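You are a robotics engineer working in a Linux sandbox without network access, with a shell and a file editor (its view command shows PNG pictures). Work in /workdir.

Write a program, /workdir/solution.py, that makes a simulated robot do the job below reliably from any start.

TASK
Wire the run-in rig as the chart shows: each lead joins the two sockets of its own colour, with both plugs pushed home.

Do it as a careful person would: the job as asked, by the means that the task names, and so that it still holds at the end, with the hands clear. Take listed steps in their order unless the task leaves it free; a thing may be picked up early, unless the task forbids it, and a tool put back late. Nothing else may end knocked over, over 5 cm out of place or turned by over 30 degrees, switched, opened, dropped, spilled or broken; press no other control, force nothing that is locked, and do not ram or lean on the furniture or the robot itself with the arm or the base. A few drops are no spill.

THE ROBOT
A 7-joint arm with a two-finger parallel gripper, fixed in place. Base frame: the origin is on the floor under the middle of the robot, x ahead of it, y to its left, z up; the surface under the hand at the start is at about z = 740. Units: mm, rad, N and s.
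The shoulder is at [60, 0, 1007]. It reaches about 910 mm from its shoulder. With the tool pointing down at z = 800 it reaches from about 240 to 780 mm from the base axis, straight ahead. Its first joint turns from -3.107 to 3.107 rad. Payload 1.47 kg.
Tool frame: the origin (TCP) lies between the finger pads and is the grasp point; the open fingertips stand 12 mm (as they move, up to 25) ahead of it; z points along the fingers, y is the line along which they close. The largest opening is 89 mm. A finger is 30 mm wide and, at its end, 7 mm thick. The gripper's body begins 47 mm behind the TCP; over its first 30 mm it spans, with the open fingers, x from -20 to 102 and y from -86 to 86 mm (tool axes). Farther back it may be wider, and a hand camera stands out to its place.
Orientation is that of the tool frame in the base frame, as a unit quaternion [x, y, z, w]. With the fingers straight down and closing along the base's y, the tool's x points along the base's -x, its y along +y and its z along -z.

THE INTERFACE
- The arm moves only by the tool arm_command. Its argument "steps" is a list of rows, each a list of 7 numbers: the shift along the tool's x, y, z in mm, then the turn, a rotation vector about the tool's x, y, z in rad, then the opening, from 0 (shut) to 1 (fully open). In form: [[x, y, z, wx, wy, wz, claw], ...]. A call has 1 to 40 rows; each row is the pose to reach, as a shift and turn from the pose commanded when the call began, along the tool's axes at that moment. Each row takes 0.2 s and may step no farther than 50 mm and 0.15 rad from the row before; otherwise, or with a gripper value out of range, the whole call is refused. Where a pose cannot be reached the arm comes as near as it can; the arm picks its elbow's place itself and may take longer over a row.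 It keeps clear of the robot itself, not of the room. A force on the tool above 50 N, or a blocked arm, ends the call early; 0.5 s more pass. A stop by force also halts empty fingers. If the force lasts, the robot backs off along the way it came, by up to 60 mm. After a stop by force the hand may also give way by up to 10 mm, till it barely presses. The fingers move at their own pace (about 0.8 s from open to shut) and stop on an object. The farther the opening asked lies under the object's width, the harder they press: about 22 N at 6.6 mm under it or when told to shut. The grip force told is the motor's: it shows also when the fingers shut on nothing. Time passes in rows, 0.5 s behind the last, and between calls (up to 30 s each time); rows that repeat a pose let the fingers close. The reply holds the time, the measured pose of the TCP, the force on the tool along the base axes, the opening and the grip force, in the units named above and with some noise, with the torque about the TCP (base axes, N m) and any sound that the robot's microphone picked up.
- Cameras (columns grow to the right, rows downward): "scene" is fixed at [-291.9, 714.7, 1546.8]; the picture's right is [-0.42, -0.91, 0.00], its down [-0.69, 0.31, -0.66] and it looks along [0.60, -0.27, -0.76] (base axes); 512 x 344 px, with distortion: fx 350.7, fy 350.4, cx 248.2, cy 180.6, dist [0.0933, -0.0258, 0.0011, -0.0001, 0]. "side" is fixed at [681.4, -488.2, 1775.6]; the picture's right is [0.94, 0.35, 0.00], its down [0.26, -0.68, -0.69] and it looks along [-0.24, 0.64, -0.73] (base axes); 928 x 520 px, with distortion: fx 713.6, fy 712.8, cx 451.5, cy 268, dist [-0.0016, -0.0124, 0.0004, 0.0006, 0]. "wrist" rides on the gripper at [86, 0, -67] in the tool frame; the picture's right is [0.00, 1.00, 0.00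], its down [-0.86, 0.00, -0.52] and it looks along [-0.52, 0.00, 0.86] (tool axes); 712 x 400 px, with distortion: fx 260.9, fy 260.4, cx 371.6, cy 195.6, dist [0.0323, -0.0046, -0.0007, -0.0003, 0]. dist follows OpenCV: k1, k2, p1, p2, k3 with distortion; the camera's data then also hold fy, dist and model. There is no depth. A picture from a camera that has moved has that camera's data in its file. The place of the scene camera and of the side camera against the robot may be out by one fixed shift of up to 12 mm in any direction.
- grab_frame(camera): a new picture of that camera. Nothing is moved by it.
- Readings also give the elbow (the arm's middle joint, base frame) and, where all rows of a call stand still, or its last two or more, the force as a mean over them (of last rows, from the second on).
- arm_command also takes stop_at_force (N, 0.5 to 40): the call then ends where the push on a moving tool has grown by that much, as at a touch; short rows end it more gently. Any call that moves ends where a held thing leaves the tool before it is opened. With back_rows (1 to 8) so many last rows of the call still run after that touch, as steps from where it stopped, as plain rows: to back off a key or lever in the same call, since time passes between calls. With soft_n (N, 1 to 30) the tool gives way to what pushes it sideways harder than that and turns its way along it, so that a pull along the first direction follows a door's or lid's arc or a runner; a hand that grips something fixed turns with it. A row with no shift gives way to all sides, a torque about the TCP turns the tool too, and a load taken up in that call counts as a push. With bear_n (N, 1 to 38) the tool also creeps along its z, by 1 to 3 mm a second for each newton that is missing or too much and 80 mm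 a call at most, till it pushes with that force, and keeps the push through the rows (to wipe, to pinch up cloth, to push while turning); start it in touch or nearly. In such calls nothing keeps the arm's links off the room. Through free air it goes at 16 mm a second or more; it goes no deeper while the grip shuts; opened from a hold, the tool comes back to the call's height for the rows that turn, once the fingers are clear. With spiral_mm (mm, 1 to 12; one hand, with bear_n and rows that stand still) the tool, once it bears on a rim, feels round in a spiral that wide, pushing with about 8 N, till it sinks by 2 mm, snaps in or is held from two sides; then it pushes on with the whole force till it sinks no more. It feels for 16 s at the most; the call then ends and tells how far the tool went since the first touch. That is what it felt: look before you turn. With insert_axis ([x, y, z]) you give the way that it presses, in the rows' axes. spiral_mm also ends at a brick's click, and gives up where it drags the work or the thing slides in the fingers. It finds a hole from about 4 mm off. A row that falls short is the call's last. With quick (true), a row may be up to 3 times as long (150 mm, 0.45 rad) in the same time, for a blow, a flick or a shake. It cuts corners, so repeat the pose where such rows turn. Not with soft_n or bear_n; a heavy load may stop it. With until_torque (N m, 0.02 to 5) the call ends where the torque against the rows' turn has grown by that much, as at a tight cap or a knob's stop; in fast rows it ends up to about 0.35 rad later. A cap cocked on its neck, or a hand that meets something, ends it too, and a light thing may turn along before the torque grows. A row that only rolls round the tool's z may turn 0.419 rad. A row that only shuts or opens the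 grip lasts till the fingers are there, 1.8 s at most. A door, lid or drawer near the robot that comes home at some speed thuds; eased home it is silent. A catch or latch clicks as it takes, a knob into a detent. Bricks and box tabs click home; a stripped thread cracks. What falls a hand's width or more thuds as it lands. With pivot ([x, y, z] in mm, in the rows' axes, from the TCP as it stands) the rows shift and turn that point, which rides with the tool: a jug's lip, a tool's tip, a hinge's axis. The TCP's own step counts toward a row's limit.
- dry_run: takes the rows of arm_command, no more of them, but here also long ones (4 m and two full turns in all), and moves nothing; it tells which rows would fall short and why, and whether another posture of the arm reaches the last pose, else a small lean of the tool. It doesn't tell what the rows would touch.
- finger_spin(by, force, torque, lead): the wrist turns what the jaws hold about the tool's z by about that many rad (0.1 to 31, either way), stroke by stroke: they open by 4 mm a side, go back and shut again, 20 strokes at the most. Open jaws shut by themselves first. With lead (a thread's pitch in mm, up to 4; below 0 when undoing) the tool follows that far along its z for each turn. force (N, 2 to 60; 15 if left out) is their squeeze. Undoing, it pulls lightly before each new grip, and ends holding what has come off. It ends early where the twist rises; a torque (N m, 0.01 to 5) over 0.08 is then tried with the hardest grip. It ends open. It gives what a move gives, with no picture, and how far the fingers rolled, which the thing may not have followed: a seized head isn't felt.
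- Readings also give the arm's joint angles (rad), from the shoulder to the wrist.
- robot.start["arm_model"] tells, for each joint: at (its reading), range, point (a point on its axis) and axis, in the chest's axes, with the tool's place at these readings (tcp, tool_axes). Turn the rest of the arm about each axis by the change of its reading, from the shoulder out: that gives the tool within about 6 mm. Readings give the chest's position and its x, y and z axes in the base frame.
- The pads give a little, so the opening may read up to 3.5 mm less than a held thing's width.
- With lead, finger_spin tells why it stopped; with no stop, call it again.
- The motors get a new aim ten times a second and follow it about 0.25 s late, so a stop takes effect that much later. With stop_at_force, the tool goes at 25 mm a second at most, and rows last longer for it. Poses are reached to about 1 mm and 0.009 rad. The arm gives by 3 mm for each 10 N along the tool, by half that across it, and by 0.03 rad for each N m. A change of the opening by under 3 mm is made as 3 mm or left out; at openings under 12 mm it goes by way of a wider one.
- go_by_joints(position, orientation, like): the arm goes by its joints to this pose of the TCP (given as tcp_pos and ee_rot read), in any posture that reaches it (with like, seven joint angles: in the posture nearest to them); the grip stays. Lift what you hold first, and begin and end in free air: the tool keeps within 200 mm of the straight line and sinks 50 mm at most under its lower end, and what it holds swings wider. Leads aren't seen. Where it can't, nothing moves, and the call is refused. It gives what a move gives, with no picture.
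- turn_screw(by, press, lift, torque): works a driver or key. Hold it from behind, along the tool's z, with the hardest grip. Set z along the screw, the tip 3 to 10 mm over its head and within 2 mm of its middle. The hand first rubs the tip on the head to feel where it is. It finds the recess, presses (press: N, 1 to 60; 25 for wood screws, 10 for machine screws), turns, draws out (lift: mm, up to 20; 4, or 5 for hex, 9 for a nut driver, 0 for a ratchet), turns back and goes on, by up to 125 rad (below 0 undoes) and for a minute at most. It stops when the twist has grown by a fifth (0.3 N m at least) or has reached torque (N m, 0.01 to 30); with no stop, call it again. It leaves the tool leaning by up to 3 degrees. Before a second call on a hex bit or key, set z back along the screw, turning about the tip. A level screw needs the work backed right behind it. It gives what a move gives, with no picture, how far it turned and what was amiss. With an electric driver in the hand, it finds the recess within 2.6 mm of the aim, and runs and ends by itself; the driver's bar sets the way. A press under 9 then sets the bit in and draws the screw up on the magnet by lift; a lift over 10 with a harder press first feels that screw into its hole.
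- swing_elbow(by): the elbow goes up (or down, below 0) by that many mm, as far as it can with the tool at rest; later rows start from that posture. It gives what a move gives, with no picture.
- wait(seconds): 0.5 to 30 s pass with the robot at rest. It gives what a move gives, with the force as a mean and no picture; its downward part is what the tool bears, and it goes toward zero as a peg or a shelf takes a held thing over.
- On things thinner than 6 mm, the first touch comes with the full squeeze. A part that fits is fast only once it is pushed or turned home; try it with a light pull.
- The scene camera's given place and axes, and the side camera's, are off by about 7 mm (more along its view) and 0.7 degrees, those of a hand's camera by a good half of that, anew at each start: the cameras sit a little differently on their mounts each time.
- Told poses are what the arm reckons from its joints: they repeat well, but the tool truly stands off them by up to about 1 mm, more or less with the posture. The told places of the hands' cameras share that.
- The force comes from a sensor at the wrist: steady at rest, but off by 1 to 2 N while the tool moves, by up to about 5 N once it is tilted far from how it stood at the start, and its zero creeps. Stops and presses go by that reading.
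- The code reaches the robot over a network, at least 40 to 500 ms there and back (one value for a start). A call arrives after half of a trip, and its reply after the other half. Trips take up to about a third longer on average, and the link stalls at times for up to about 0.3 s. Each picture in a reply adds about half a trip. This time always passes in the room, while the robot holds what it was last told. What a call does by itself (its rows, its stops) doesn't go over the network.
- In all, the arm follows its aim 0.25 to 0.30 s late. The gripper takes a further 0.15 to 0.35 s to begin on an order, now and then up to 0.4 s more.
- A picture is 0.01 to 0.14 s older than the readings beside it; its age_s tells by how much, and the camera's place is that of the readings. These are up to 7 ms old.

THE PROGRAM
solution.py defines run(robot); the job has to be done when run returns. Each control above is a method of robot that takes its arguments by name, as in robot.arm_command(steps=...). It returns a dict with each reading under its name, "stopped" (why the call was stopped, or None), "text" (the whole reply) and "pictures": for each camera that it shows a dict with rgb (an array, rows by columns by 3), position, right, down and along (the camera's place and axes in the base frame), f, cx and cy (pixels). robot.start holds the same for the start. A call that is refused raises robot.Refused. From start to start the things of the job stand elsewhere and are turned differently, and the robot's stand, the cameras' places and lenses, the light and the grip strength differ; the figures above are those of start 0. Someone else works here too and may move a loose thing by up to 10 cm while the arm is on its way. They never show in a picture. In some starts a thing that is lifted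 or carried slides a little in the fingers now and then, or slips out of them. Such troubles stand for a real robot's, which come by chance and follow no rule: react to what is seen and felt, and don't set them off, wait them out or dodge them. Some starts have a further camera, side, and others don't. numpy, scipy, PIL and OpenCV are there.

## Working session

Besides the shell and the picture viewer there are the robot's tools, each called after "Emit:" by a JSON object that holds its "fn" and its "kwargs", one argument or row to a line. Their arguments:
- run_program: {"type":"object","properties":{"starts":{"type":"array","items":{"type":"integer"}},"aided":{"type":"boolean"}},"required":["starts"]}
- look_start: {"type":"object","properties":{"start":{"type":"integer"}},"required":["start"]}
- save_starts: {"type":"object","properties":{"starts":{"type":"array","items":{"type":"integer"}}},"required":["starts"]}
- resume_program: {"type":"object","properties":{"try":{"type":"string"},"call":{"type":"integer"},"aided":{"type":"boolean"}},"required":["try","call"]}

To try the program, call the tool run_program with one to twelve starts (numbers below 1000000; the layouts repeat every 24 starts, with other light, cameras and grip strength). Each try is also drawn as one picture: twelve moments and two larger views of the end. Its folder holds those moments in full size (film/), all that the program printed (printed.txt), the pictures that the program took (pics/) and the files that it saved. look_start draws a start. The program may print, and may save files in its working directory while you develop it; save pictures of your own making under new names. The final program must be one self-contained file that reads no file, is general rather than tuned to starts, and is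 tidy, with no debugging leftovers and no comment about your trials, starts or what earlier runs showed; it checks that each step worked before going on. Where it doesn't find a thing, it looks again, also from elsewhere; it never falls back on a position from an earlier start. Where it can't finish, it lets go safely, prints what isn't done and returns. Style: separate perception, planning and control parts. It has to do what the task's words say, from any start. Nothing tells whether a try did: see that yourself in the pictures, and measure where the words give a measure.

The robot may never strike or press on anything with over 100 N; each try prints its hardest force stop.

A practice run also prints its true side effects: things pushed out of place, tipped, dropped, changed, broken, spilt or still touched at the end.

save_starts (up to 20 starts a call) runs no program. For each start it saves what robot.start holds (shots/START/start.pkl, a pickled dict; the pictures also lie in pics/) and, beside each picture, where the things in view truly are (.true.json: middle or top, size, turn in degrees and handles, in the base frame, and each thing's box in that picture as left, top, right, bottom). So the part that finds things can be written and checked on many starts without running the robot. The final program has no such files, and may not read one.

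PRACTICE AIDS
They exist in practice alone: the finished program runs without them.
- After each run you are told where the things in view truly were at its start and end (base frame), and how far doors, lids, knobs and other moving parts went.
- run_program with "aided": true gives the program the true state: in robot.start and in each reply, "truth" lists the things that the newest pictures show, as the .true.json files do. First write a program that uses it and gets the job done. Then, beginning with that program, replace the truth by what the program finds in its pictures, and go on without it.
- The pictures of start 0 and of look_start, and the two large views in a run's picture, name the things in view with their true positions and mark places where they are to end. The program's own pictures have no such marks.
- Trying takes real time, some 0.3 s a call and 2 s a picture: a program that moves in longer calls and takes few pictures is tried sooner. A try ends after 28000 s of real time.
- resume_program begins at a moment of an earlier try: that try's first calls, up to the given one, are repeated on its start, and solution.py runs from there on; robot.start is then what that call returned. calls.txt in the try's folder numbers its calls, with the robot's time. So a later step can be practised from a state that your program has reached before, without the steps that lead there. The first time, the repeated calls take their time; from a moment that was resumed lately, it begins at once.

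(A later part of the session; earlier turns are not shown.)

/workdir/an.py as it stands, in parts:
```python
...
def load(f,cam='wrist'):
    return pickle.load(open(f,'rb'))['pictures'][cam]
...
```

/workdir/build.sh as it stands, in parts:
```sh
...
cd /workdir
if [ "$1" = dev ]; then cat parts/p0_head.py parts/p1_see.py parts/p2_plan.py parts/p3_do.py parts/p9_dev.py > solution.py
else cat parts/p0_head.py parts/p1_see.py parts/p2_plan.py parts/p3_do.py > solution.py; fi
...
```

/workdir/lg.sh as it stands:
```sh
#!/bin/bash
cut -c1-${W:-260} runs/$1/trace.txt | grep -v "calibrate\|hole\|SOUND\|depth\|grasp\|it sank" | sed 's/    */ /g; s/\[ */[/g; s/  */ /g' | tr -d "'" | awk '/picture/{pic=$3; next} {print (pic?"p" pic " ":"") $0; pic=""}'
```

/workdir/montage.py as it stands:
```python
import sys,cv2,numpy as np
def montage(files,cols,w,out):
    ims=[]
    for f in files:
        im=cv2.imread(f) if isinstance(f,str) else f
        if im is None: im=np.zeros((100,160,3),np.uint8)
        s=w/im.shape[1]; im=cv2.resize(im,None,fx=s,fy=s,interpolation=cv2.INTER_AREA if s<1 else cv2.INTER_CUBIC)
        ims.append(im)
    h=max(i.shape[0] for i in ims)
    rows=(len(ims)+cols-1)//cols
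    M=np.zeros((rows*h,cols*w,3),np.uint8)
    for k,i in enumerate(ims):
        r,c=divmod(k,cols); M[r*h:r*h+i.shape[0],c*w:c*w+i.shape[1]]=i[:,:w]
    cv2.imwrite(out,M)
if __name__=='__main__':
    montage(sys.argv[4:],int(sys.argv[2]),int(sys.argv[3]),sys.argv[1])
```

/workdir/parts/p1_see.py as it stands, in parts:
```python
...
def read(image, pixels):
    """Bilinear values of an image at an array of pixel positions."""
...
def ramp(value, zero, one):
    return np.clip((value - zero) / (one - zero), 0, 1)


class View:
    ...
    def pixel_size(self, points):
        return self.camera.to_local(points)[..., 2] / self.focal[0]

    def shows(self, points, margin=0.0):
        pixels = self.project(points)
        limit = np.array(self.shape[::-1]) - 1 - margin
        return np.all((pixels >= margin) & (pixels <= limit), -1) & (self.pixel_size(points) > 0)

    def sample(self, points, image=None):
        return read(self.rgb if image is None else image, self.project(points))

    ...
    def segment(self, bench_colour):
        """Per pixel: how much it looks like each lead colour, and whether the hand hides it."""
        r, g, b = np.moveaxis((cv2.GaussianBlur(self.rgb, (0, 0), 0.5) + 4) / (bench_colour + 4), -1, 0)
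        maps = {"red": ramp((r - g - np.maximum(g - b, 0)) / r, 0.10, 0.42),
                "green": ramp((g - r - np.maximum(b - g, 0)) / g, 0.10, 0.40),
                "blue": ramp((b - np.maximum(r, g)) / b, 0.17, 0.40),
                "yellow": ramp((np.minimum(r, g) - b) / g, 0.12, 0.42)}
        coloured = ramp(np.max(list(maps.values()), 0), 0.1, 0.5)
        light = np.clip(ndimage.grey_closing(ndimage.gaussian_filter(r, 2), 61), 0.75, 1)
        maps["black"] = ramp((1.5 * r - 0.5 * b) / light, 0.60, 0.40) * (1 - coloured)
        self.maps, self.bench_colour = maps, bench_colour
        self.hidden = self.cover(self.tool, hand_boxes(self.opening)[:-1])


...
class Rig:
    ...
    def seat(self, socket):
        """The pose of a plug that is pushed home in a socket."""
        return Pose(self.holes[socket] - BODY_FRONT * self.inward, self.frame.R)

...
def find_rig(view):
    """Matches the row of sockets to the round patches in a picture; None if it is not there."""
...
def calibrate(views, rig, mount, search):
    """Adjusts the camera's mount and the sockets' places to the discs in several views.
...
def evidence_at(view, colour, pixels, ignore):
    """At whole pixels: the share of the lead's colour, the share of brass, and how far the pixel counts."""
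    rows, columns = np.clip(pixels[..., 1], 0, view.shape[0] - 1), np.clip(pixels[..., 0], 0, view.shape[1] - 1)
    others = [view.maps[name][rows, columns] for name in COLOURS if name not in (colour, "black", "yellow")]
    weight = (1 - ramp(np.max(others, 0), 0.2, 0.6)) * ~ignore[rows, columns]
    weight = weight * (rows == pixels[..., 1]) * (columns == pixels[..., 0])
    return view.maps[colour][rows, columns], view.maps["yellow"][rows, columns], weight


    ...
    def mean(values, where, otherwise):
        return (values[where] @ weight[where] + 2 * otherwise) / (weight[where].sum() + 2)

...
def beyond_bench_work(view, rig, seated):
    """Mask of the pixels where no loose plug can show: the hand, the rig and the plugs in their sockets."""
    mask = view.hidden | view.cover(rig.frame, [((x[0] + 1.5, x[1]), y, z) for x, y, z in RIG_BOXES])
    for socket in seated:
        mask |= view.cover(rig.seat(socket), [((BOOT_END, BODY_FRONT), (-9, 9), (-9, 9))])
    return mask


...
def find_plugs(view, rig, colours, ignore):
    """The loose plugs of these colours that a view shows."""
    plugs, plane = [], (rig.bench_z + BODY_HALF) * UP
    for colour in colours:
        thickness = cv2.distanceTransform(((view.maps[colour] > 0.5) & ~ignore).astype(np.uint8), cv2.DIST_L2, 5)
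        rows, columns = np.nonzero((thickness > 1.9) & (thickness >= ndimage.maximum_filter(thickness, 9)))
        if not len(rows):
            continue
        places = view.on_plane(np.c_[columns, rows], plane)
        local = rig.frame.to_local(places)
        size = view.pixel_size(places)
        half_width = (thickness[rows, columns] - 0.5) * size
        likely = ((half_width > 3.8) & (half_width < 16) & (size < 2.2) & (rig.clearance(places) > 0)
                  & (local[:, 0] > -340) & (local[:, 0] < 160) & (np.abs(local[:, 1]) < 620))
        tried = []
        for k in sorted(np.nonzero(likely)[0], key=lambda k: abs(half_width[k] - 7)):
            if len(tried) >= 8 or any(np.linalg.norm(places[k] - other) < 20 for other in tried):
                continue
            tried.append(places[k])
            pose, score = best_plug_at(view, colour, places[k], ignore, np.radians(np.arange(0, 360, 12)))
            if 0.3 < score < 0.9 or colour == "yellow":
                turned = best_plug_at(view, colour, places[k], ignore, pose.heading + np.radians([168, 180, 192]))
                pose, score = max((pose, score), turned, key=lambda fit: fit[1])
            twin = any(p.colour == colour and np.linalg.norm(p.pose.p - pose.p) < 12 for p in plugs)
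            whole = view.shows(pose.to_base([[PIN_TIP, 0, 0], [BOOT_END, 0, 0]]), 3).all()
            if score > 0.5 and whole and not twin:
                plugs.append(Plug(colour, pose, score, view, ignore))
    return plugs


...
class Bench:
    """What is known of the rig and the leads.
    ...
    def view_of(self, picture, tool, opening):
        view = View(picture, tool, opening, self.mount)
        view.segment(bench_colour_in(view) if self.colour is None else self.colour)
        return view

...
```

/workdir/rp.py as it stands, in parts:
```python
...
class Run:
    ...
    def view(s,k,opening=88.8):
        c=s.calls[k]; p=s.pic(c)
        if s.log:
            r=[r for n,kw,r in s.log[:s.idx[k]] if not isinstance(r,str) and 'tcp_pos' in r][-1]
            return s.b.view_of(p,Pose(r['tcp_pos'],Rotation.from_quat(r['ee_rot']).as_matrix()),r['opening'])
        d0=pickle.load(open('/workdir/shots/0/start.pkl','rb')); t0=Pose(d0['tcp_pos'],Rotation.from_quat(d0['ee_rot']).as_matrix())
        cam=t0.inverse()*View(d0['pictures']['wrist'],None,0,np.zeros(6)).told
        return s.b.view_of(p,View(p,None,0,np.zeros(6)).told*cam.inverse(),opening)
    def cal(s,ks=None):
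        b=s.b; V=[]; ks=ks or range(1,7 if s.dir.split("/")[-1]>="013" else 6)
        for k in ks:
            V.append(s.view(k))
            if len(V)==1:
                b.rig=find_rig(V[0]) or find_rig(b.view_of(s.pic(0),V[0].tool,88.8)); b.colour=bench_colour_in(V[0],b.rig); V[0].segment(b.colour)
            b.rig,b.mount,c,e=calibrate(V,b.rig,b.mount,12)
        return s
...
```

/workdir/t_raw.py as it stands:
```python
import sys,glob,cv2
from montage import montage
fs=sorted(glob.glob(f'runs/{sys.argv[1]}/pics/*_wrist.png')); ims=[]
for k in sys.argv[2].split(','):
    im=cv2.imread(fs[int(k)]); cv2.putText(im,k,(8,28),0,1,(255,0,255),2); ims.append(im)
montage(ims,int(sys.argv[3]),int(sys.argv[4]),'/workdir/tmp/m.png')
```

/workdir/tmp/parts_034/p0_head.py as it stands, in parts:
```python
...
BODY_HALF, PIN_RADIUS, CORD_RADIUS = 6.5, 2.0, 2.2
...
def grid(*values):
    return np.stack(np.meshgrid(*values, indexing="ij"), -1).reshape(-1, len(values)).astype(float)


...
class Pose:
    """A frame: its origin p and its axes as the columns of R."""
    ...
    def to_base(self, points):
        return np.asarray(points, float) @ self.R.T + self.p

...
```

```bash
cd /workdir && cat > t_blk6.py <<'EOF'
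from rp import *
def old(v):
    r, g, b = np.moveaxis((cv2.GaussianBlur(v.rgb, (0, 0), 0.5) + 4) / (v.bench_colour + 4), -1, 0)
    return ramp(1.5*r-.5*b,.6,.4)*(1-ramp(np.max([v.maps[c] for c in ('red','green','blue','yellow')], 0), 0.1, 0.5))
n=0;ok=0
for f in sorted(glob.glob('shots/*/start.pkl')):
    d=pickle.load(open(f,'rb')); t=Pose(d['tcp_pos'],Rotation.from_quat(d['ee_rot']).as_matrix())
    v=Bench().view_of(d['pictures']['wrist'],t,88.8); a=find_rig(v); v.maps['black']=old(v); b=find_rig(v); n+=1; ok+=a is not None
    if (a is None)!=(b is None) or (a and np.linalg.norm(a.frame.p-b.frame.p)>4): print(f,a and a.frame.p,b and b.frame.p)
print(n,ok)
for name in sorted(os.path.basename(d) for d in glob.glob('runs/03[56]_*')):
    r=Run(name).cal(); rig=r.b.rig; tr=open(r.dir+'/trace.txt').read()
    V=[r.view(k) for k in range(1,7)]; c=calibrate(V,rig,r.b.mount,12)[2]
    out=[]
    for k in range(len(r.calls)-8,len(r.calls)):
        v=r.view(k)
        for s in (1,3):
            top=rig.seat(s).to_base(grid(np.arange(-15, -4), (-3, 0, 3), [BODY_HALF]))
            if v.shows(top).all() and v.opening>80 and v.pixel_size(top[0])<0.8: out.append('%.2f/%.2f'%(v.sample(top,v.maps['black']).mean(),v.sample(top,old(v)).mean()))
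    v=V[5]; floor=rig.frame.to_base(grid(np.arange(-420,-330,10),np.arange(-300,0,10),[0])); floor=floor[V[0].shows(floor)]
    print(name,c,re.findall(r'calibrate.*(\[\d+(?:, \d+){5}\])',tr)[-1:],out, len(floor) and '%.2f/%.2f'%(V[0].sample(floor,V[0].maps['black']).mean(),V[0].sample(floor,old(V[0])).mean()))
EOF
python3 t_blk6.py
```

```text
12 12
035_start494 [10, 3, 6, 9, 8, 5] ['[10, 3, 6, 9, 8, 5]'] ['1.00/1.00', '1.00/1.00', '0.73/1.00', '0.68/1.00', '0.65/0.99'] 0
035_start495 [10, 3, 6, 10, 8, 6] ['[10, 3, 6, 10, 8, 6]'] ['0.97/1.00', '0.99/1.00', '1.00/1.00', '1.00/1.00', '0.99/1.00'] 0
035_start496 [8, 3, 5, 7, 6, 5] ['[8, 3, 5, 7, 6, 5]'] ['1.00/1.00', '0.94/1.00', '0.99/1.00', '0.97/1.00', '0.84/1.00'] 0.14/0.86
035_start497 [9, 2, 6, 10, 7, 5] ['[9, 2, 6, 10, 7, 5]'] ['1.00/1.00', '0.97/1.00', '1.00/1.00', '1.00/1.00', '1.00/1.00'] 0.32/0.99
035_start498 [9, 2, 6, 10, 6, 3] ['[9, 2, 6, 10, 6, 3]'] ['1.00/1.00', '1.00/1.00', '0.98/1.00', '1.00/1.00', '1.00/1.00'] 0
035_start499 [8, 3, 6, 9, 8, 6] ['[8, 3, 6, 9, 8, 6]'] ['0.95/1.00', '0.98/1.00', '0.75/1.00', '0.99/1.00', '0.96/1.00'] 0.37/0.99
035_start500 [10, 3, 6, 8, 6, 4] ['[10, 3, 6, 8, 6, 4]'] ['1.00/1.00', '1.00/1.00', '1.00/1.00', '1.00/1.00', '1.00/1.00'] 0
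035_start501 [10, 3, 6, 9, 6, 4] ['[10, 3, 6, 9, 6, 4]'] ['1.00/1.00', '1.00/1.00', '1.00/1.00', '1.00/1.00', '1.00/1.00'] 0.01/0.67
036_start502 [10, 2, 6, 9, 6, 4] ['[10, 2, 6, 9, 6, 4]'] ['0.96/1.00', '0.90/1.00', '0.62/0.99', '0.46/1.00', '0.91/1.00'] 0
036_start503 [10, 3, 6, 9, 5, 4] ['[10, 3, 6, 9, 5, 4]'] ['0.99/1.00', '0.89/1.00', '0.70/0.86', '0.55/0.91', '0.86/0.91'] 0.00/0.36
036_start504 [10, 2, 6, 10, 8, 5] ['[10, 2, 6, 10, 8, 5]'] ['1.00/1.00', '0.99/1.00', '1.00/1.00', '1.00/1.00', '1.00/1.00'] 0
036_start506 [10, 3, 6, 7, 2, 2] ['[10, 3, 6, 7, 2, 2]'] ['1.00/1.00', '1.00/1.00', '0.97/1.00', '0.97/1.00', '0.97/1.00'] 0.19/0.89
036_start507 [10, 3, 6, 10, 8, 5] ['[10, 3, 6, 10, 8, 5]'] ['1.00/1.00', '0.99/1.00', '0.64/1.00', '0.43/1.00', '0.90/1.00'] 0
036_start508 [10, 4, 6, 8, 6, 4] ['[10, 4, 6, 8, 6, 4]'] ['1.00/1.00', '1.00/1.00', '1.00/1.00', '1.00/1.00', '0.98/1.00'] 0.38/0.98
036_start509 [10, 2, 6, 9, 8, 6] ['[10, 2, 6, 9, 8, 6]'] ['1.00/1.00', '0.74/0.97', '0.93/1.00', '1.00/1.00', '0.88/1.00'] 0
036_start514 [10, 2, 6, 9, 6, 4] ['[10, 2, 6, 9, 6, 4]'] ['1.00/1.00', '1.00/1.00', '0.82/1.00', '0.74/1.00', '0.59/1.00'] 0
```

```bash
cd /workdir && python3 - <<'EOF'
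def sub(f,a,b):
    s=open(f).read(); assert s.count(a)==1,(f,a,s.count(a)); open(f,'w').write(s.replace(a,b))
f='parts/p1_see.py'
sub(f,'''        """Per pixel: how much it looks like each lead colour, and whether the hand hides it."""
''','''        """Per pixel: how much it looks like each lead colour, and whether the hand hides it.

        The crisp maps, for outlines on the bench, leave broad shadows out of black.
        """
''')
sub(f,'''        light = np.clip(ndimage.grey_closing(ndimage.gaussian_filter(r, 2), 61), 0.75, 1)
        maps["black"] = ramp((1.5 * r - 0.5 * b) / light, 0.60, 0.40) * (1 - coloured)
        self.maps, self.bench_colour = maps, bench_colour
''','''        shadows = np.clip(ndimage.grey_closing(ndimage.gaussian_filter(r, 2), 61), 0.75, 1)
        self.maps, self.crisp = (dict(maps, black=ramp((1.5 * r - 0.5 * b) / light, 0.60, 0.40) * (1 - coloured))
                                 for light in (1, shadows))
        self.bench_colour = bench_colour
''')
sub(f,'return view.maps[colour][rows, columns], view.maps["yellow"]','return view.crisp[colour][rows, columns], view.maps["yellow"]')
sub(f,'cv2.distanceTransform(((view.maps[colour] > 0.5)','cv2.distanceTransform(((view.crisp[colour] > 0.5)')
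EOF
./build.sh dev; awk 'length>120' parts/p[0-3]*.py; python3 - <<'EOF'
from rp import *
for name,ks,seated in (('035_start494',(32,33,34,35),[0,1,4,5,6,7,8,9]),('035_start500',(24,25,26,27,28),[0,4,5])):
  r=Run(name).cal()
  for k in ks:
    v=r.view(k); print(k,[round(p.trust,2) for p in find_plugs(v,r.b.rig,['black'],beyond_bench_work(v,r.b.rig,seated))])
EOF
```

```text
1919 solution.py
32 [0.76]
33 [0.7]
34 [0.71]
35 [0.7]
24 [0.98, 0.94]
25 [0.98, 0.98]
26 [0.95, 0.95]
27 [0.94, 0.92]
28 [0.99, 0.94]
```

Emit:
{"fn": "run_program", "kwargs": {
  "starts": [520,521,515,510,513,516,518,524],
  "aided": false
}}

```text
start 520: the program ran to its end; ended at 1171 s after 491 calls; force stops 0; side effects: none; picture: runs/038_start520/film.png
truly, at the start (base frame, mm): red lead middle [218.0, 281.0, 742.0]; red plug middle [236.0, 392.0, 746.0], turned -41.0 degrees; red plug middle [325.0, 315.0, 747.0], turned -38.0 degrees; black lead middle [342.0, 262.0, 745.0]; black plug middle [412.0, 328.0, 746.0], turned -74.0 degrees; black plug middle [443.0, 216.0, 746.0], turned -74.0 degrees; yellow lead middle [533.0, 135.0, 743.0]; yellow plug middle [536.0, 246.0, 746.0], turned -33.0 degrees; yellow plug middle [634.0, 183.0, 746.0], turned -33.0 degrees; green lead middle [563.0, 32.0, 743.0]; green plug middle [527.0, 138.0, 747.0], turned -13.0 degrees; green plug middle [640.0, 113.0, 746.0], turned -13.0 degrees; blue lead middle [688.0, -82.0, 743.0]; blue plug middle [679.0, 29.0, 746.0], turned -27.0 degrees; blue plug middle [783.0, -23.0, 746.0], turned -27.0 degrees
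truly, at the end (base frame, mm): red lead middle [390.0, 363.0, 769.0]; red plug middle [469.0, 391.0, 786.0], turned -45.0 degrees; red plug middle [388.0, 472.0, 786.0], turned -44.0 degrees; black lead middle [385.0, 354.0, 776.0]; black plug middle [414.0, 446.0, 786.0], turned -45.0 degrees; black plug middle [495.0, 365.0, 786.0], turned -45.0 degrees; yellow lead middle [557.0, 176.0, 767.0]; yellow plug middle [564.0, 295.0, 786.0], turned -45.0 degrees; yellow plug middle [676.0, 184.0, 786.0], turned -45.0 degrees; green lead middle [583.0, 150.0, 770.0]; green plug middle [590.0, 269.0, 786.0], turned -45.0 degrees; green plug middle [702.0, 158.0, 786.0], turned -45.0 degrees; blue lead middle [609.0, 123.0, 773.0]; blue plug middle [617.0, 243.0, 786.0], turned -45.0 degrees; blue plug middle [728.0, 131.0, 786.0], turned -45.0 degrees
All ten plugs are home.

start 521: the program ran to its end; ended at 732 s after 296 calls; force stops 0; side effects: none; picture: runs/038_start521/film.png
truly, at the start (base frame, mm): red lead middle [119.0, 657.0, 743.0]; red plug middle [187.0, 746.0, 746.0], turned -68.0 degrees; red plug middle [230.0, 638.0, 746.0], turned -68.0 degrees; black lead middle [201.0, 463.0, 743.0]; black plug middle [282.0, 540.0, 746.0], turned -78.0 degrees; black plug middle [307.0, 427.0, 746.0], turned -78.0 degrees; yellow lead middle [361.0, 378.0, 747.0]; yellow plug middle [366.0, 493.0, 746.0], turned -36.0 degrees; yellow plug middle [460.0, 424.0, 746.0], turned -36.0 degrees; green lead middle [312.0, 274.0, 743.0]; green plug middle [355.0, 377.0, 746.0], turned -54.0 degrees; green plug middle [424.0, 283.0, 746.0], turned -54.0 degrees; blue lead middle [499.0, 120.0, 743.0]; blue plug middle [532.0, 227.0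, 746.0], turned -48.0 degrees; blue plug middle [610.0, 140.0, 746.0], turned -48.0 degrees
truly, at the end (base frame, mm): red lead middle [290.0, 506.0, 773.0]; red plug middle [316.0, 614.0, 786.0], turned -45.0 degrees; red plug middle [398.0, 533.0, 786.0], turned -45.0 degrees; black lead middle [317.0, 481.0, 771.0]; black plug middle [343.0, 588.0, 786.0], turned -45.0 degrees; black plug middle [424.0, 506.0, 786.0], turned -45.0 degrees; yellow lead middle [488.0, 314.0, 776.0]; yellow plug middle [493.0, 437.0, 786.0], turned -45.0 degrees; yellow plug middle [605.0, 325.0, 786.0], turned -45.0 degrees; green lead middle [511.0, 291.0, 775.0]; green plug middle [520.0, 411.0, 786.0], turned -45.0 degrees; green plug middle [631.0, 299.0, 786.0], turned -45.0 degrees; blue lead middle [537.0, 266.0, 770.0]; blue plug middle [546.0, 385.0, 786.0], turned -45.0 degrees; blue plug middle [657.0, 273.0, 786.0], turned -45.0 degrees
All ten plugs are home.

start 515: the program ran to its end; ended at 645 s after 295 calls; force stops 0; side effects: none; picture: runs/038_start515/film.png
truly, at the start (base frame, mm): red lead middle [230.0, 392.0, 743.0]; red plug middle [260.0, 500.0, 746.0], turned -47.0 degrees; red plug middle [339.0, 415.0, 746.0], turned -47.0 degrees; black lead middle [262.0, 223.0, 743.0]; black plug middle [293.0, 331.0, 746.0], turned -47.0 degrees; black plug middle [372.0, 246.0, 746.0], turned -47.0 degrees; yellow lead middle [478.0, 110.0, 744.0]; yellow plug middle [444.0, 209.0, 746.0], turned -17.0 degrees; yellow plug middle [563.0, 195.0, 746.0], turned -18.0 degrees; green lead middle [483.0, 121.0, 743.0]; green plug middle [528.0, 232.0, 746.0], turned -47.0 degrees; green plug middle [586.0, 130.0, 746.0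], turned -50.0 degrees; blue lead middle [568.0, -50.0, 743.0]; blue plug middle [588.0, 60.0, 746.0], turned -41.0 degrees; blue plug middle [675.0, -16.0, 746.0], turned -41.0 degrees
truly, at the end (base frame, mm): red lead middle [291.0, 366.0, 774.0]; red plug middle [317.0, 472.0, 786.0], turned -45.0 degrees; red plug middle [398.0, 391.0, 786.0], turned -45.0 degrees; black lead middle [314.0, 356.0, 770.0]; black plug middle [424.0, 365.0, 786.0], turned -45.0 degrees; black plug middle [343.0, 446.0, 786.0], turned -45.0 degrees; yellow lead middle [486.0, 176.0, 770.0]; yellow plug middle [493.0, 296.0, 786.0], turned -45.0 degrees; yellow plug middle [605.0, 184.0, 786.0], turned -45.0 degrees; green lead middle [512.0, 151.0, 769.0]; green plug middle [520.0, 270.0, 786.0], turned -45.0 degrees; green plug middle [631.0, 158.0, 786.0], turned -45.0 degrees; blue lead middle [538.0, 124.0, 773.0]; blue plug middle [546.0, 243.0, 786.0], turned -45.0 degrees; blue plug middle [658.0, 132.0, 786.0], turned -45.0 degrees
All ten plugs are home.

start 510: the program ran to its end; ended at 1677 s after 761 calls; force stops 0; side effects: none; picture: runs/038_start510/film.png
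truly, at the start (base frame, mm): red lead middle [194.0, 585.0, 743.0]; red plug middle [155.0, 690.0, 746.0], turned -11.0 degrees; red plug middle [269.0, 668.0, 746.0], turned -11.0 degrees; black lead middle [301.0, 428.0, 743.0]; black plug middle [292.0, 540.0, 746.0], turned -27.0 degrees; black plug middle [396.0, 487.0, 746.0], turned -27.0 degrees; yellow lead middle [440.0, 243.0, 743.0]; yellow plug middle [488.0, 344.0, 746.0], turned -57.0 degrees; yellow plug middle [551.0, 246.0, 746.0], turned -57.0 degrees; green lead middle [345.0, 205.0, 740.0]; green plug middle [385.0, 309.0, 746.0], turned -52.0 degrees; green plug middle [457.0, 218.0, 747.0], turned -52.0 degrees; blue lead middle [680.0, 53.0, 743.0]; blue plug middle [711.0, 160.0, 746.0], turned -47.0 degrees; blue plug middle [790.0, 75.0, 746.0], turned -47.0 degrees
truly, at the end (base frame, mm): red lead middle [326.0, 471.0, 772.0]; red plug middle [352.0, 579.0, 786.0], turned -45.0 degrees; red plug middle [433.0, 497.0, 786.0], turned -45.0 degrees; black lead middle [352.0, 445.0, 770.0]; black plug middle [378.0, 552.0, 786.0], turned -45.0 degrees; black plug middle [459.0, 471.0, 786.0], turned -45.0 degrees; yellow lead middle [537.0, 285.0, 766.0]; yellow plug middle [529.0, 402.0, 786.0], turned -45.0 degrees; yellow plug middle [640.0, 290.0, 786.0], turned 112.0 degrees; green lead middle [592.0, 266.0, 783.0]; green plug middle [554.0, 375.0, 786.0], turned -45.0 degrees; green plug middle [667.0, 264.0, 786.0], turned -45.0 degrees; blue lead middle [595.0, 247.0, 773.0]; blue plug middle [581.0, 350.0, 786.0], turned 135.0 degrees; blue plug middle [693.0, 238.0, 786.0], turned -45.0 degrees
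Trying again: a green plug is not where it was seen
Trying again: missed a blue plug
Trying again: a blue plug is not where it was seen
Trying again: missed a blue plug
Trying again: missed a blue plug
Trying again: missed a blue plug
Trying again: missed a blue plug
Trying again: a blue plug is not where it was seen
Trying again: a blue plug is not where it was seen
Trying again: missed a blue plug
Trying again: a blue plug is not where it was seen
All ten plugs are home.

start 513: the program ran to its end; ended at 823 s after 350 calls; force stops 0; side effects: none; picture: runs/038_start513/film.png
truly, at the start (base frame, mm): red lead middle [104.0, 576.0, 743.0]; red plug middle [65.0, 681.0, 746.0], turned -10.0 degrees; red plug middle [179.0, 660.0, 746.0], turned -10.0 degrees; black lead middle [231.0, 391.0, 743.0]; black plug middle [247.0, 502.0, 746.0], turned -40.0 degrees; black plug middle [337.0, 428.0, 746.0], turned -40.0 degrees; yellow lead middle [411.0, 266.0, 743.0]; yellow plug middle [414.0, 373.0, 746.0], turned -28.0 degrees; yellow plug middle [516.0, 318.0, 746.0], turned -28.0 degrees; green lead middle [342.0, 202.0, 743.0]; green plug middle [368.0, 311.0, 746.0], turned -45.0 degrees; green plug middle [450.0, 229.0, 746.0], turned -45.0 degrees; blue lead middle [622.0, 139.0, 743.0]; blue plug middle [619.0, 250.0, 746.0], turned -29.0 degrees; blue plug middle [720.0, 194.0, 746.0], turned -29.0 degrees
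truly, at the end (base frame, mm): red lead middle [219.0, 507.0, 771.0]; red plug middle [246.0, 614.0, 786.0], turned -45.0 degrees; red plug middle [327.0, 533.0, 786.0], turned -45.0 degrees; black lead middle [246.0, 481.0, 769.0]; black plug middle [272.0, 588.0, 786.0], turned -45.0 degrees; black plug middle [353.0, 506.0, 786.0], turned -45.0 degrees; yellow lead middle [412.0, 324.0, 763.0]; yellow plug middle [423.0, 437.0, 786.0], turned -45.0 degrees; yellow plug middle [534.0, 325.0, 786.0], turned -45.0 degrees; green lead middle [442.0, 299.0, 776.0]; green plug middle [449.0, 411.0, 786.0], turned 28.0 degrees; green plug middle [561.0, 299.0, 786.0], turned -45.0 degrees; blue lead middle [470.0, 272.0, 773.0]; blue plug middle [587.0, 273.0, 786.0], turned -45.0 degrees; blue plug middle [475.0, 385.0, 786.0], turned -45.0 degrees
All ten plugs are home.

start 516: the program ran to its end; ended at 1028 s after 406 calls; force stops 0; side effects: none; picture: runs/038_start516/film.png
truly, at the start (base frame, mm): red lead middle [174.0, 376.0, 743.0]; red plug middle [179.0, 487.0, 746.0], turned -34.0 degrees; red plug middle [276.0, 423.0, 746.0], turned -34.0 degrees; black lead middle [237.0, 329.0, 744.0]; black plug middle [217.0, 439.0, 746.0], turned -21.0 degrees; black plug middle [326.0, 397.0, 746.0], turned -21.0 degrees; yellow lead middle [358.0, 323.0, 743.0]; yellow plug middle [434.0, 402.0, 746.0], turned -74.0 degrees; yellow plug middle [467.0, 291.0, 746.0], turned -75.0 degrees; green lead middle [391.0, 215.0, 744.0]; green plug middle [425.0, 322.0, 747.0], turned -47.0 degrees; green plug middle [501.0, 236.0, 746.0], turned -48.0 degrees; blue lead middle [714.0, 14.0, 743.0]; blue plug middle [687.0, 122.0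, 746.0], turned -17.0 degrees; blue plug middle [798.0, 89.0, 746.0], turned -17.0 degrees
truly, at the end (base frame, mm): red lead middle [303.0, 431.0, 764.0]; red plug middle [317.0, 543.0, 786.0], turned -45.0 degrees; red plug middle [398.0, 462.0, 786.0], turned -45.0 degrees; black lead middle [317.0, 410.0, 771.0]; black plug middle [343.0, 517.0, 786.0], turned -45.0 degrees; black plug middle [424.0, 436.0, 786.0], turned -45.0 degrees; yellow lead middle [485.0, 248.0, 770.0]; yellow plug middle [494.0, 366.0, 786.0], turned -45.0 degrees; yellow plug middle [605.0, 255.0, 786.0], turned -45.0 degrees; green lead middle [517.0, 217.0, 770.0]; green plug middle [520.0, 340.0, 786.0], turned -45.0 degrees; green plug middle [631.0, 228.0, 786.0], turned -45.0 degrees; blue lead middle [538.0, 196.0, 771.0]; blue plug middle [546.0, 314.0, 786.0], turned -45.0 degrees; blue plug middle [658.0, 202.0, 786.0], turned -45.0 degrees
All ten plugs are home.

start 518: the program ran to its end; ended at 631 s after 273 calls; force stops 0; side effects: none; picture: runs/038_start518/film.png
truly, at the start (base frame, mm): red lead middle [58.0, 583.0, 743.0]; red plug middle [102.0, 686.0, 746.0], turned -54.0 degrees; red plug middle [170.0, 591.0, 746.0], turned -54.0 degrees; black lead middle [254.0, 440.0, 743.0]; black plug middle [237.0, 550.0, 746.0], turned -23.0 degrees; black plug middle [344.0, 506.0, 746.0], turned -22.0 degrees; yellow lead middle [292.0, 312.0, 743.0]; yellow plug middle [339.0, 414.0, 746.0], turned -56.0 degrees; yellow plug middle [404.0, 317.0, 746.0], turned -56.0 degrees; green lead middle [385.0, 163.0, 743.0]; green plug middle [420.0, 269.0, 746.0], turned -49.0 degrees; green plug middle [496.0, 182.0, 746.0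], turned -49.0 degrees; blue lead middle [669.0, 78.0, 743.0]; blue plug middle [643.0, 187.0, 746.0], turned -18.0 degrees; blue plug middle [754.0, 152.0, 746.0], turned -18.0 degrees
truly, at the end (base frame, mm): red lead middle [295.0, 471.0, 776.0]; red plug middle [281.0, 578.0, 786.0], turned -45.0 degrees; red plug middle [363.0, 497.0, 786.0], turned -172.0 degrees; black lead middle [281.0, 445.0, 771.0]; black plug middle [308.0, 552.0, 786.0], turned -45.0 degrees; black plug middle [389.0, 471.0, 786.0], turned -45.0 degrees; yellow lead middle [450.0, 282.0, 773.0]; yellow plug middle [458.0, 402.0, 786.0], turned -45.0 degrees; yellow plug middle [570.0, 290.0, 786.0], turned -45.0 degrees; green lead middle [477.0, 256.0, 770.0]; green plug middle [484.0, 375.0, 786.0], turned -45.0 degrees; green plug middle [596.0, 264.0, 786.0], turned -45.0 degrees; blue lead middle [503.0, 230.0, 772.0]; blue plug middle [511.0, 349.0, 786.0], turned -45.0 degrees; blue plug middle [622.0, 238.0, 786.0], turned -45.0 degrees
All ten plugs are home.

start 524: the program ran to its end; ended at 709 s after 289 calls; force stops 0; side effects: none; picture: runs/038_start524/film.png
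truly, at the start (base frame, mm): red lead middle [282.0, 340.0, 743.0]; red plug middle [301.0, 451.0, 746.0], turned -41.0 degrees; red plug middle [388.0, 374.0, 746.0], turned -41.0 degrees; black lead middle [433.0, 328.0, 743.0]; black plug middle [471.0, 434.0, 746.0], turned -51.0 degrees; black plug middle [543.0, 344.0, 746.0], turned -51.0 degrees; yellow lead middle [509.0, 196.0, 744.0]; yellow plug middle [564.0, 294.0, 746.0], turned -61.0 degrees; yellow plug middle [621.0, 192.0, 746.0], turned -61.0 degrees; green lead middle [576.0, 148.0, 743.0]; green plug middle [598.0, 258.0, 746.0], turned -42.0 degrees; green plug middle [683.0, 180.0, 746.0], turned -42.0 degrees; blue lead middle [735.0, 47.0, 743.0]; blue plug middle [727.0, 158.0, 746.0], turned -27.0 degrees; blue plug middle [831.0, 106.0, 746.0], turned -27.0 degrees
truly, at the end (base frame, mm): red lead middle [406.0, 403.0, 775.0]; red plug middle [504.0, 427.0, 786.0], turned -45.0 degrees; red plug middle [423.0, 508.0, 786.0], turned -45.0 degrees; black lead middle [425.0, 372.0, 774.0]; black plug middle [449.0, 482.0, 786.0], turned -45.0 degrees; black plug middle [530.0, 400.0, 786.0], turned -45.0 degrees; yellow lead middle [592.0, 211.0, 772.0]; yellow plug middle [599.0, 331.0, 786.0], turned -45.0 degrees; yellow plug middle [711.0, 219.0, 786.0], turned -45.0 degrees; green lead middle [618.0, 186.0, 769.0]; green plug middle [626.0, 305.0, 786.0], turned -45.0 degrees; green plug middle [737.0, 193.0, 786.0], turned -45.0 degrees; blue lead middle [644.0, 159.0, 774.0]; blue plug middle [652.0, 279.0, 786.0], turned -45.0 degrees; blue plug middle [764.0, 167.0, 786.0], turned -45.0 degrees
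All ten plugs are home.
```

```bash
cd /workdir && W=175 ./lg.sh 038_start510 | grep -v "search\|by joints" | sed -n '8,175p'
```

```text
 40.0 pick (body, set 8, 26.0, 1.5, lean 0, direct, , 0.0 0.0 0.1, [0.4 -3. ])
p7  70.7 loose *bla [-83.4 256.1 6.7] h17 0.98 | *bla [-47.2 145.5 6.6] h18 0.86 ; kept 8
 70.7 pick (body, set 8, 26.0, 1.5, lean 0, direct, , 0.0 0.0 0.1, [0.5 -3. ])
 84.2 shut 13.3 True force 28.2
p8  93.6 pin [0.5 -0. 1.2] pitch 1.4
p9  105.6 loose *bla [-82.2 256.2 6.8] h28 0.97 | *yel [-82.8 -20.5 7.4] h-12 0.98 ; kept 7
 105.6 gap 3 -0.2
 105.6 MOVE (black, [-82.2 256.2 6.8] h28, 0.97, 1) [gre>yel]
 105.6 pick (body, set 8, 26.0, 1.5, lean 0, direct, , 0.0 0.0 0.1, [0.4 -3. ])
p10  116.7 loose *bla [-82.7 255.2 6.8] h29 0.96 ; kept 8
 116.7 pick (body, set 8, 26.0, 1.5, lean 0, direct, , 0.0 0.0 0.1, [0.5 -3. ])
 125.0 STOP call 49 force [0.4, -0.5, 0.6] 26.7
 132.4 shut 12.8 True force 27.5
p11  140.5 pin [0.1 0. 0.9] pitch 1.3
p12  152.5 loose *red [-7.9 362.4 6.7] h34 0.99 ; kept 7
 152.5 gap 1 -0.1
 152.5 MOVE (red, [-7.9 362.4 6.7] h34, 0.99, 2) [gre>yel]
 152.5 pick (body, set 8, 26.0, 1.5, lean 0, direct, , 0.0 0.0 0.2, [0.6 -3. ])
p13  163.6 loose *red [-8.6 361.2 7. ] h34 0.99 | *red [-73.5 456.9 7.2] h34 0.99 ; kept 6
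 163.6 pick (body, set 8, 26.0, 1.5, lean 0, direct, , 0.0 0.0 0.2, [0.6 -3. ])
 176.0 shut 13.3 True force 28.0
p14  193.8 pin [0.3 -0. 0.8] pitch 0.9
p15  205.9 loose *yel [-82.6 -20.4 7.4] h-12 0.98 ; kept 6
 205.9 gap 2 -0.3
p16  215.3 loose *red [-104.1 356.9 6.6] h64 0.94 | *yel [-83.2 -21.4 6.5] h-11 0.98 ; kept 5
 215.3 MOVE (red, [-104.1 356.9 6.6] h64, 0.94, 0) [gre>yel]
 215.3 pick (body, set 8, 26.0, 1.5, lean 0, direct, , 0.0 0.0 1.1, [0. 2.6])
p17  230.9 loose *red [-104.4 354.5 7.1] h64 0.99 ; kept 6
 230.9 pick (body, set 8, 26.0, 1.5, lean 0, direct, , 0.0 0.0 0.6, [0. 2.6])
 243.5 shut 12.8 True force 27.9
p18  254.1 pin [-0.4 0. 0.4] pitch 0.8
p19  266.3 loose ; kept 6
 266.3 gap 0 -0.2
 266.3 MOVE (yellow, [-83.2 -21.4 6.5] h-11, 0.98, 4) [gre>yel]
 266.3 pick (body, set 8, 26.0, 1.5, lean 0, direct, , 0.0 0.0 0.1, [-0.4 3. ])
p20  275.8 loose *yel [-106.7 -135.8 6.8] h-12 0.98 | *yel [-82.2 -22.2 6.8] h-12 0.98 ; kept 4
 275.8 pick (body, set 8, 26.0, 1.5, lean 0, direct, , 0.0 0.0 0.1, [-0.4 3. ])
 288.4 shut 12.8 True force 27.8
p21  295.6 pin [-0.1 -0. 0.4] pitch 0.7
p22  307.6 loose ; kept 5
 307.6 gap 4 -0.3
p23  316.7 loose *yel [-105. -141.2 6.5] h-18 0.98 | *gre [-167.5 -63.2 6.7] h2 0.99 | *gre [-179.9 26.7 6.8] h-6 0.99 | *blu [-56.2 -309.5 6.6] h-1 0.98 | *bl
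 316.7 MOVE (green, [-179.9 26.7 6.8] h-6, 0.99, 5) [gre>yel]
 316.7 pick (body, set 8, 26.0, 1.5, lean 0, direct, , 0.0 0.0 0.1, [-0.5 3. ])
 326.1 ELBOW [2.077, 1.651, -1.801, 2.213, 1.496, 1.803, 2.332] [2.077, 1.649, -1.801, 2.213, 1.496, 1.801, 2.332]
p24  326.1 loose *gre [-178.4 25.4 6.8] h-7 0.99 | *gre [-166.3 -65.5 6.7] h2 0.97 ; kept 3
 326.1 pick (body, set 8, 26.0, 1.5, lean 0, direct, , 0.0 0.0 0.6, [-0.5 3. ])
 338.5 shut 12.8 True force 27.8
p25  350.1 pin [0.7 -0. 0.7] pitch 0.6
p26  362.3 loose ; kept 4
 362.3 gap 5 -0.7
p27  375.5 loose *yel [-104.8 -141.7 6.5] h-23 0.98 | *gre [-175.7 -96. 6.7] h-49 0.72 | *blu [-56.9 -307.8 6.5] h-2 0.98 | *blu [-60.7 -423. 6.5] h-2 0.97 ; k
 375.5 MOVE (blue, [-56.9 -307.8 6.5] h-2, 0.98, 6) [gre>yel]
 375.5 pick (body, set 8, 26.0, 1.5, lean 0, direct, , 0.0 0.0 0.0, [0. 2.6])
p28  384.1 loose *blu [-56. -308.1 6.8] h-2 0.99 | *blu [-60.6 -423.6 6.9] h-1 0.98 ; kept 2
 384.1 pick (body, set 8, 26.0, 1.5, lean 0, direct, , 0.0 0.0 0.0, [0. 2.6])
 396.7 shut 12.8 True force 27.6
p29  412.4 pin [-0.3 -0. 1.1] pitch 1.9
 422.1 SPIRAL
p30  429.5 loose ; kept 3
 429.5 gap 6 0.1
p31  438.8 loose *yel [-104.8 -141.9 6.5] h-23 0.98 | *gre [-175.6 -96.3 6.7] h-49 0.70 | *blu [-101.2 -311.3 6.6] h-61 0.95 ; kept 0
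 438.8 MOVE (blue, [-101.2 -311.3 6.6] h-61, 0.95, 9) [blu>yel, gre>yel]
 438.8 pick (body, set 8, 26.0, 1.5, lean 0, STAGE, , 0.0 0.0 4.0, [0. -2.7])
p32  455.3 loose *blu [-98.5 -311.6 6.9] h-61 0.99 ; kept 2
 455.3 pick (body, set 8, 26.0, 1.5, lean 0, STAGE, , 0.0 0.0 3.5, [0. -2.7])
 467.7 shut 12.8 True force 28.1
 471.7 set down [-100. -220. 6.5] h0
 483.2 STOP call 209 force [0.2, 0.2, -0.1] 13.3
p33  489.1 loose *yel [-103.7 -141.3 7.1] h-22 0.98 | *gre [-174. -93.1 7.4] h-47 0.98 | *blu [-96.4 -223.2 6.8] h-15 0.99 ; kept 0
 489.1 MOVE (blue, [-96.4 -223.2 6.8] h-15, 0.99, 9) [blu>yel, gre>yel]
 489.1 pick (body, set 8, 26.0, 1.5, lean 0, direct, , 0.0 0.0 0.5, [0. 2.9])
p34  510.9 loose *blu [-97.1 -223.7 6.8] h-16 0.99 ; kept 2
 510.9 pick (body, set 8, 26.0, 1.5, lean 0, direct, , 0.5 0.5 0.5, [0. 3.])
 524.4 shut 12.8 True force 27.9
p35  532.3 pin [0.4 0. 0.4] pitch 0.3
p36  544.3 loose ; kept 2
 544.3 gap 9 -0.1
 544.3 MOVE (yellow, [-103.7 -141.3 7.1] h-22, 0.98, 7) [gre>yel]
 544.3 pick (body, set 8, 26.0, 1.5, lean 0, direct, , 2.0 2.0 2.1, [-0.4 3. ])
p37  553.9 loose *yel [-103.3 -142.6 6.8] h-23 0.96 ; kept 1
 553.9 pick (body, set 8, 26.0, 5.3, lean 0, direct, , 2.8 2.8 2.9, [-0.4 3. ])
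 571.6 shut 12.8 True force 27.8
p38  579.6 pin [0.2 0. -0.1] pitch -0.3
p39  591.5 loose ; kept 1
 591.5 gap 7 0.0
 591.5 MOVE (green, [-174. -93.1 7.4] h-47, 0.98, 8) []
 591.5 pick (cord, set 50, 26.0, 0.8, lean 0, STAGE, , 5.5 11.5 12.0, [0. -2.4])
p40  608.3 loose ; kept 1
 608.3 SETBACK a green plug is not where it was seen
p41  616.6 loose *gre [-77.1 -160.1 6.7] h-32 0.76 ; kept 0
 616.6 MOVE (green, [-77.1 -160.1 6.7] h-32, 0.76, 8) []
 616.6 pick (cord, set 136, 26.0, 0.8, lean 0, STAGE, , 0.0 7.6 7.6, [0. -2.1])
p42  622.8 loose *gre [-78.3 -158.4 6.5] h-26 0.85 ; kept 0
 622.8 IN THE WAY green [-78.3 -158.4 6.5] h-26 7
 622.8 IN THE WAY green [-78.3 -158.4 6.5] h-26 7
 648.6 shut 13.3 True force 27.7
 654.1 set down [-140. -0. 6.5] h0
 671.0 STOP call 285 force [-0.8, 1.1, 1.4] 12.8
p43  676.9 loose *yel [-106.1 -9.2 6.5] h72 0.58 ; kept 1
 676.9 UNPLUGGED 7 True
p44  685.5 loose *yel [-113.6 -6.5 6.2] h-125 0.69 | *gre [-68.9 -111.3 6.5] h-17 0.85 ; kept 0
 685.5 MOVE (green, [-68.9 -111.3 6.5] h-17, 0.85, 8) [gre>yel, yel>gre]
 685.5 pick (cord, set 118, 26.0, 0.8, lean 0, STAGE, , 0.3 7.5 8.0, [0. -2.5])
p45  701.2 loose ; kept 2
 714.3 shut 3.2 True force 27.9
 714.3 set down [-180. -140. 6.5] h-65
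 724.3 STOP call 307 force [3.5, 3.5, 0.6] 3.5
p46  733.6 loose *yel [-87.9 -5.9 6.6] h32 0.75 ; kept 0
p47  742.2 loose *gre [-81.2 -102.7 6.4] h-24 0.78 ; kept 1
 742.2 MOVE (green, [-81.2 -102.7 6.4] h-24, 0.78, 8) [gre>yel, yel>gre]
 742.2 pick (cord, set 110, 26.0, 0.8, lean 0, STAGE, , 1.5 8.7 8.7, [0. -2.8])
p48  750.1 loose *gre [-82.1 -102.3 6.5] h-24 0.73 ; kept 1
 750.1 IN THE WAY green [-82.1 -102.3 6.5] h-24 6
 750.1 IN THE WAY green [-82.1 -102.3 6.5] h-24 6
 771.7 shut 13.3 True force 28.0
 777.1 set down [-200. -180. 6.5] h0
p49  796.5 loose *yel [-175.5 -49.5 6.8] h55 0.98 ; kept 1
 796.5 UNPLUGGED 6 True
p50  805.9 loose *yel [-190.1 -108.4 6.7] h118 0.97 | *gre [-45.8 -103.1 6.5] h10 0.98 | *blu [-134.7 -199.2 6.9] h4 0.70 ; kept 0
 805.9 MOVE (green, [-45.8 -103.1 6.5] h10, 0.98, 8) [blu>gre, blu>yel, gre>yel, yel>gre]
 805.9 pick (body, set 8, 26.0, 1.5, lean 0, direct, , 0.0 0.0 0.5, [0. 2.7])
p51  822.5 loose *gre [-48.3 -103.8 6.7] h10 0.99 ; kept 2
 822.5 pick (body, set 8, 26.0, 1.5, lean 0, direct, , 0.0 0.0 0.0, [0. 2.7])
 835.2 shut 12.8 True force 28.1
p52  846.2 pin [-0.1 -0. -0.3] pitch -0.4
p53  858.2 loose ; kept 2
 858.2 gap 8 -0.2
 858.2 MOVE (blue, [-134.7 -199.2 6.9] h4, 0.70, 6) [blu>yel]
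 858.2 pick (body, set 8, 26.0, 5.3, lean 0, direct, , 4.6 4.6 4.6, [0. 2.6])
p54  868.4 loose *blu [-133.6 -197.6 7.2] h5 0.91 ; kept 1
 868.4 pick (body, set 8, 26.0, 5.3, lean 0, direct, , 3.9 3.9 3.9, [0. 2.6])
p55  878.8 loose *yel [-176.9 -103.3 7.8] h109 0.98 | *blu [-134.2 -196.2 7.1] h7 0.91 ; kept 0
 878.8 SETBACK missed a blue plug
 878.8 MOVE (yellow, [-176.9 -103.3 7.8] h109, 0.98, 7) [blu>yel]
 878.8 pick (body, set 8, 21.0, 1.5, lean 0, direct, , 1.5 1.9 1.9, [0. 0.9])
p56  891.4 loose *yel [-177.2 -105.9 7. ] h109 0.98 ; kept 1
 891.4 pick (body, set 8, 21.0, 1.5, lean 0, direct, , 1.4 1.8 1.8, [0. 0.9])
 904.3 shut 12.8 True force 27.8
p57  915.3 pin [1.1 0. 2.2] pitch 2.5
p58  927.6 loose ; kept 1
 927.6 gap 7 -0.3
 927.6 MOVE (blue, [-134.2 -196.2 7.1] h7, 0.91, 6) []
 927.6 pick (body, set 8, 26.0, 5.3, lean 0, direct, , 8.4 8.4 8.4, [0. 2.6])
p59  936.6 loose ; kept 1
 936.6 SETBACK a blue plug is not where it was seen
p60  945.5 loose ; kept 0
p61  950.5 loose ; kept 0
 950.5 MOVE None []
p62  957.3 loose ; kept 0
 957.3 MOVE None []
p63  963.6 loose ; kept 0
 963.6 MOVE None []
p64  971.3 loose ; kept 0
 971.3 MOVE None []
p65  978.7 loose ; kept 0
 978.7 MOVE None []
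 990.2 SHORT call 425
p66  993.6 loose ; kept 0
 993.6 MOVE None []
p67  998.7 loose ; kept 0
 998.7 MOVE None []
 998.7 TUG blue {red: 1634, black: 200, yellow: 2097, green: 2544, blue: 2239} [([-120.6 -188.6 44.6] h-129, False, np.float64(6.0), np.float64(3.6)), ([-120.6 
 998.7 pick (cord, set 17, 30.0, 0.8, lean 0, STAGE, , 3.6 6.0 6.0, [0. -1.3])
1025.1 shut 0.0 False force 22.5
p68 1029.7 loose ; kept 0
1029.7 SETBACK missed a blue plug
p69 1040.3 loose ; kept 0
```

```bash
cd /workdir && python3 t_raw.py 038_start510 31,33,37,41,43,44,47,50,54,58,60,68 3 660;  W=175 ./lg.sh 038_start510 | grep -v "search\|by joints\|MOVE None\|loose ;" | sed -n '/1029.7 SETBACK/,$p'
```

```text
1029.7 SETBACK missed a blue plug
1092.9 SHORT call 477
1101.3 TUG blue {red: 1706, black: 171, yellow: 1904, green: 2442, blue: 2055} [([-127.5 -175. 66.5] h-61, False, np.float64(2.6), np.float64(0.0)), ([-127.5 -
1101.3 pick (cord, set 30, 30.0, 0.8, lean 0, STAGE, , 0.0 2.6 2.6, [0. -2.5])
1125.3 shut 0.0 False force 22.7
1128.9 SETBACK missed a blue plug
1190.8 SHORT call 528
1199.3 TUG blue {red: 1701, black: 265, yellow: 2030, green: 2406, blue: 2196} [([-53.3 -218.2 57.8] h-145, False, np.float64(9.2), np.float64(0.0)), ([-53.3 
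1199.3 pick (cord, set 57, 30.0, 0.8, lean 0, STAGE, , 0.0 9.2 9.7, [0. -1.])
1225.1 shut 0.0 False force 20.6
1229.0 SETBACK missed a blue plug
1292.0 SHORT call 581
1300.6 TUG blue {red: 1688, black: 152, yellow: 1994, green: 2556, blue: 2180} [([-98.6 -172. 40.6] h-157, False, np.float64(10.0), np.float64(7.0)), ([-94.9
1300.6 pick (cord, set 24, 30.0, 0.8, lean 0, STAGE, , 7.0 10.0 10.5, [0. -0.8])
1326.9 shut 0.0 False force 20.7
p95 1331.5 loose *blu [-90.7 -216.6 6.8] h-21 0.50 ; kept 0
1331.5 SETBACK missed a blue plug
1331.5 MOVE (blue, [-90.7 -216.6 6.8] h-21, 0.50, 6) []
1331.5 pick (body, set 22, 26.0, 5.3, lean 0, direct, , 9.7 12.2 12.5, [0.4 -3. ])
1343.4 SETBACK a blue plug is not where it was seen
p101 1386.5 loose *blu [-93.4 -215.6 6.5] h-27 0.41 ; kept 0
1386.5 MOVE (blue, [-93.4 -215.6 6.5] h-27, 0.41, 6) []
1386.5 pick (body, set 8, 26.0, 5.3, lean 0, direct, , 14.4 14.4 14.5, [-0.3 3. ])
1396.4 SETBACK a blue plug is not where it was seen
1418.4 SHORT call 642
1427.1 TUG blue {red: 1675, black: 171, yellow: 1888, green: 2245, blue: 2435} [([-51.9 -219.2 56.5] h-127, False, np.float64(10.3), np.float64(1.5)), ([-51. 
1427.1 pick (cord, set 45, 30.0, 0.8, lean 0, STAGE, , 1.5 10.3 10.3, [0. -1.3])
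1452.8 shut 0.0 False force 23.3
p106 1456.7 loose *blu [-91.7 -215. 6.8] h-21 0.34 ; kept 0
1456.7 SETBACK missed a blue plug
1456.7 MOVE (blue, [-91.7 -215. 6.8] h-21, 0.34, 6) []
1456.7 pick (body, set 22, 26.0, 5.3, lean 0, direct, , 9.7 12.2 12.5, [0.4 -3. ])
1468.0 SETBACK a blue plug is not where it was seen
1530.5 SHORT call 697
1539.0 TUG blue {red: 1672, black: 147, yellow: 1989, green: 2459, blue: 2453} [([-116.7 -189.8 35. ] h-9, False, np.float64(9.7), np.float64(2.4)), ([-116.7 -1
1539.0 pick (cord, set 27, 30.0, 0.8, lean 0, STAGE, , 2.4 9.7 10.0, [0.8 -3. ])
1563.9 shut 3.2 True force 28.0
1563.9 set down [-200. -180. 6.5] h0
1579.2 STOP call 717 force [0.4, 0.7, 2.3] 3.2
p116 1585.2 loose *blu [-184.8 -137.5 7. ] h57 0.99 ; kept 0
1585.2 MOVE (blue, [-184.8 -137.5 7. ] h57, 0.99, 6) []
1585.2 pick (body, set 8, 26.0, 5.3, lean 0, direct, , 2.5 2.5 3.0, [0. 1.8])
p117 1601.2 loose *blu [-187.4 -139.7 6.9] h55 0.99 ; kept 0
1601.2 pick (body, set 8, 26.0, 5.3, lean 0, direct, , 1.0 1.0 1.0, [0. 1.8])
1614.6 shut 12.8 True force 28.2
p118 1626.1 pin [0.1 -0. 0.4] pitch 0.5
1638.0 gap 6 -0.2
p120 1646.7 gap 8 -0.8
1646.7 gap 9 -0.3
1646.7 gap 7 0.1
p121 1654.8 gap 4 0.2
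1654.8 gap 5 0.1
1654.8 gap 6 0.0
p122 1662.4 gap 2 0.2
1662.4 gap 3 -0.5
p123 1670.8 gap 0 0.1
1670.8 gap 1 -0.6
```

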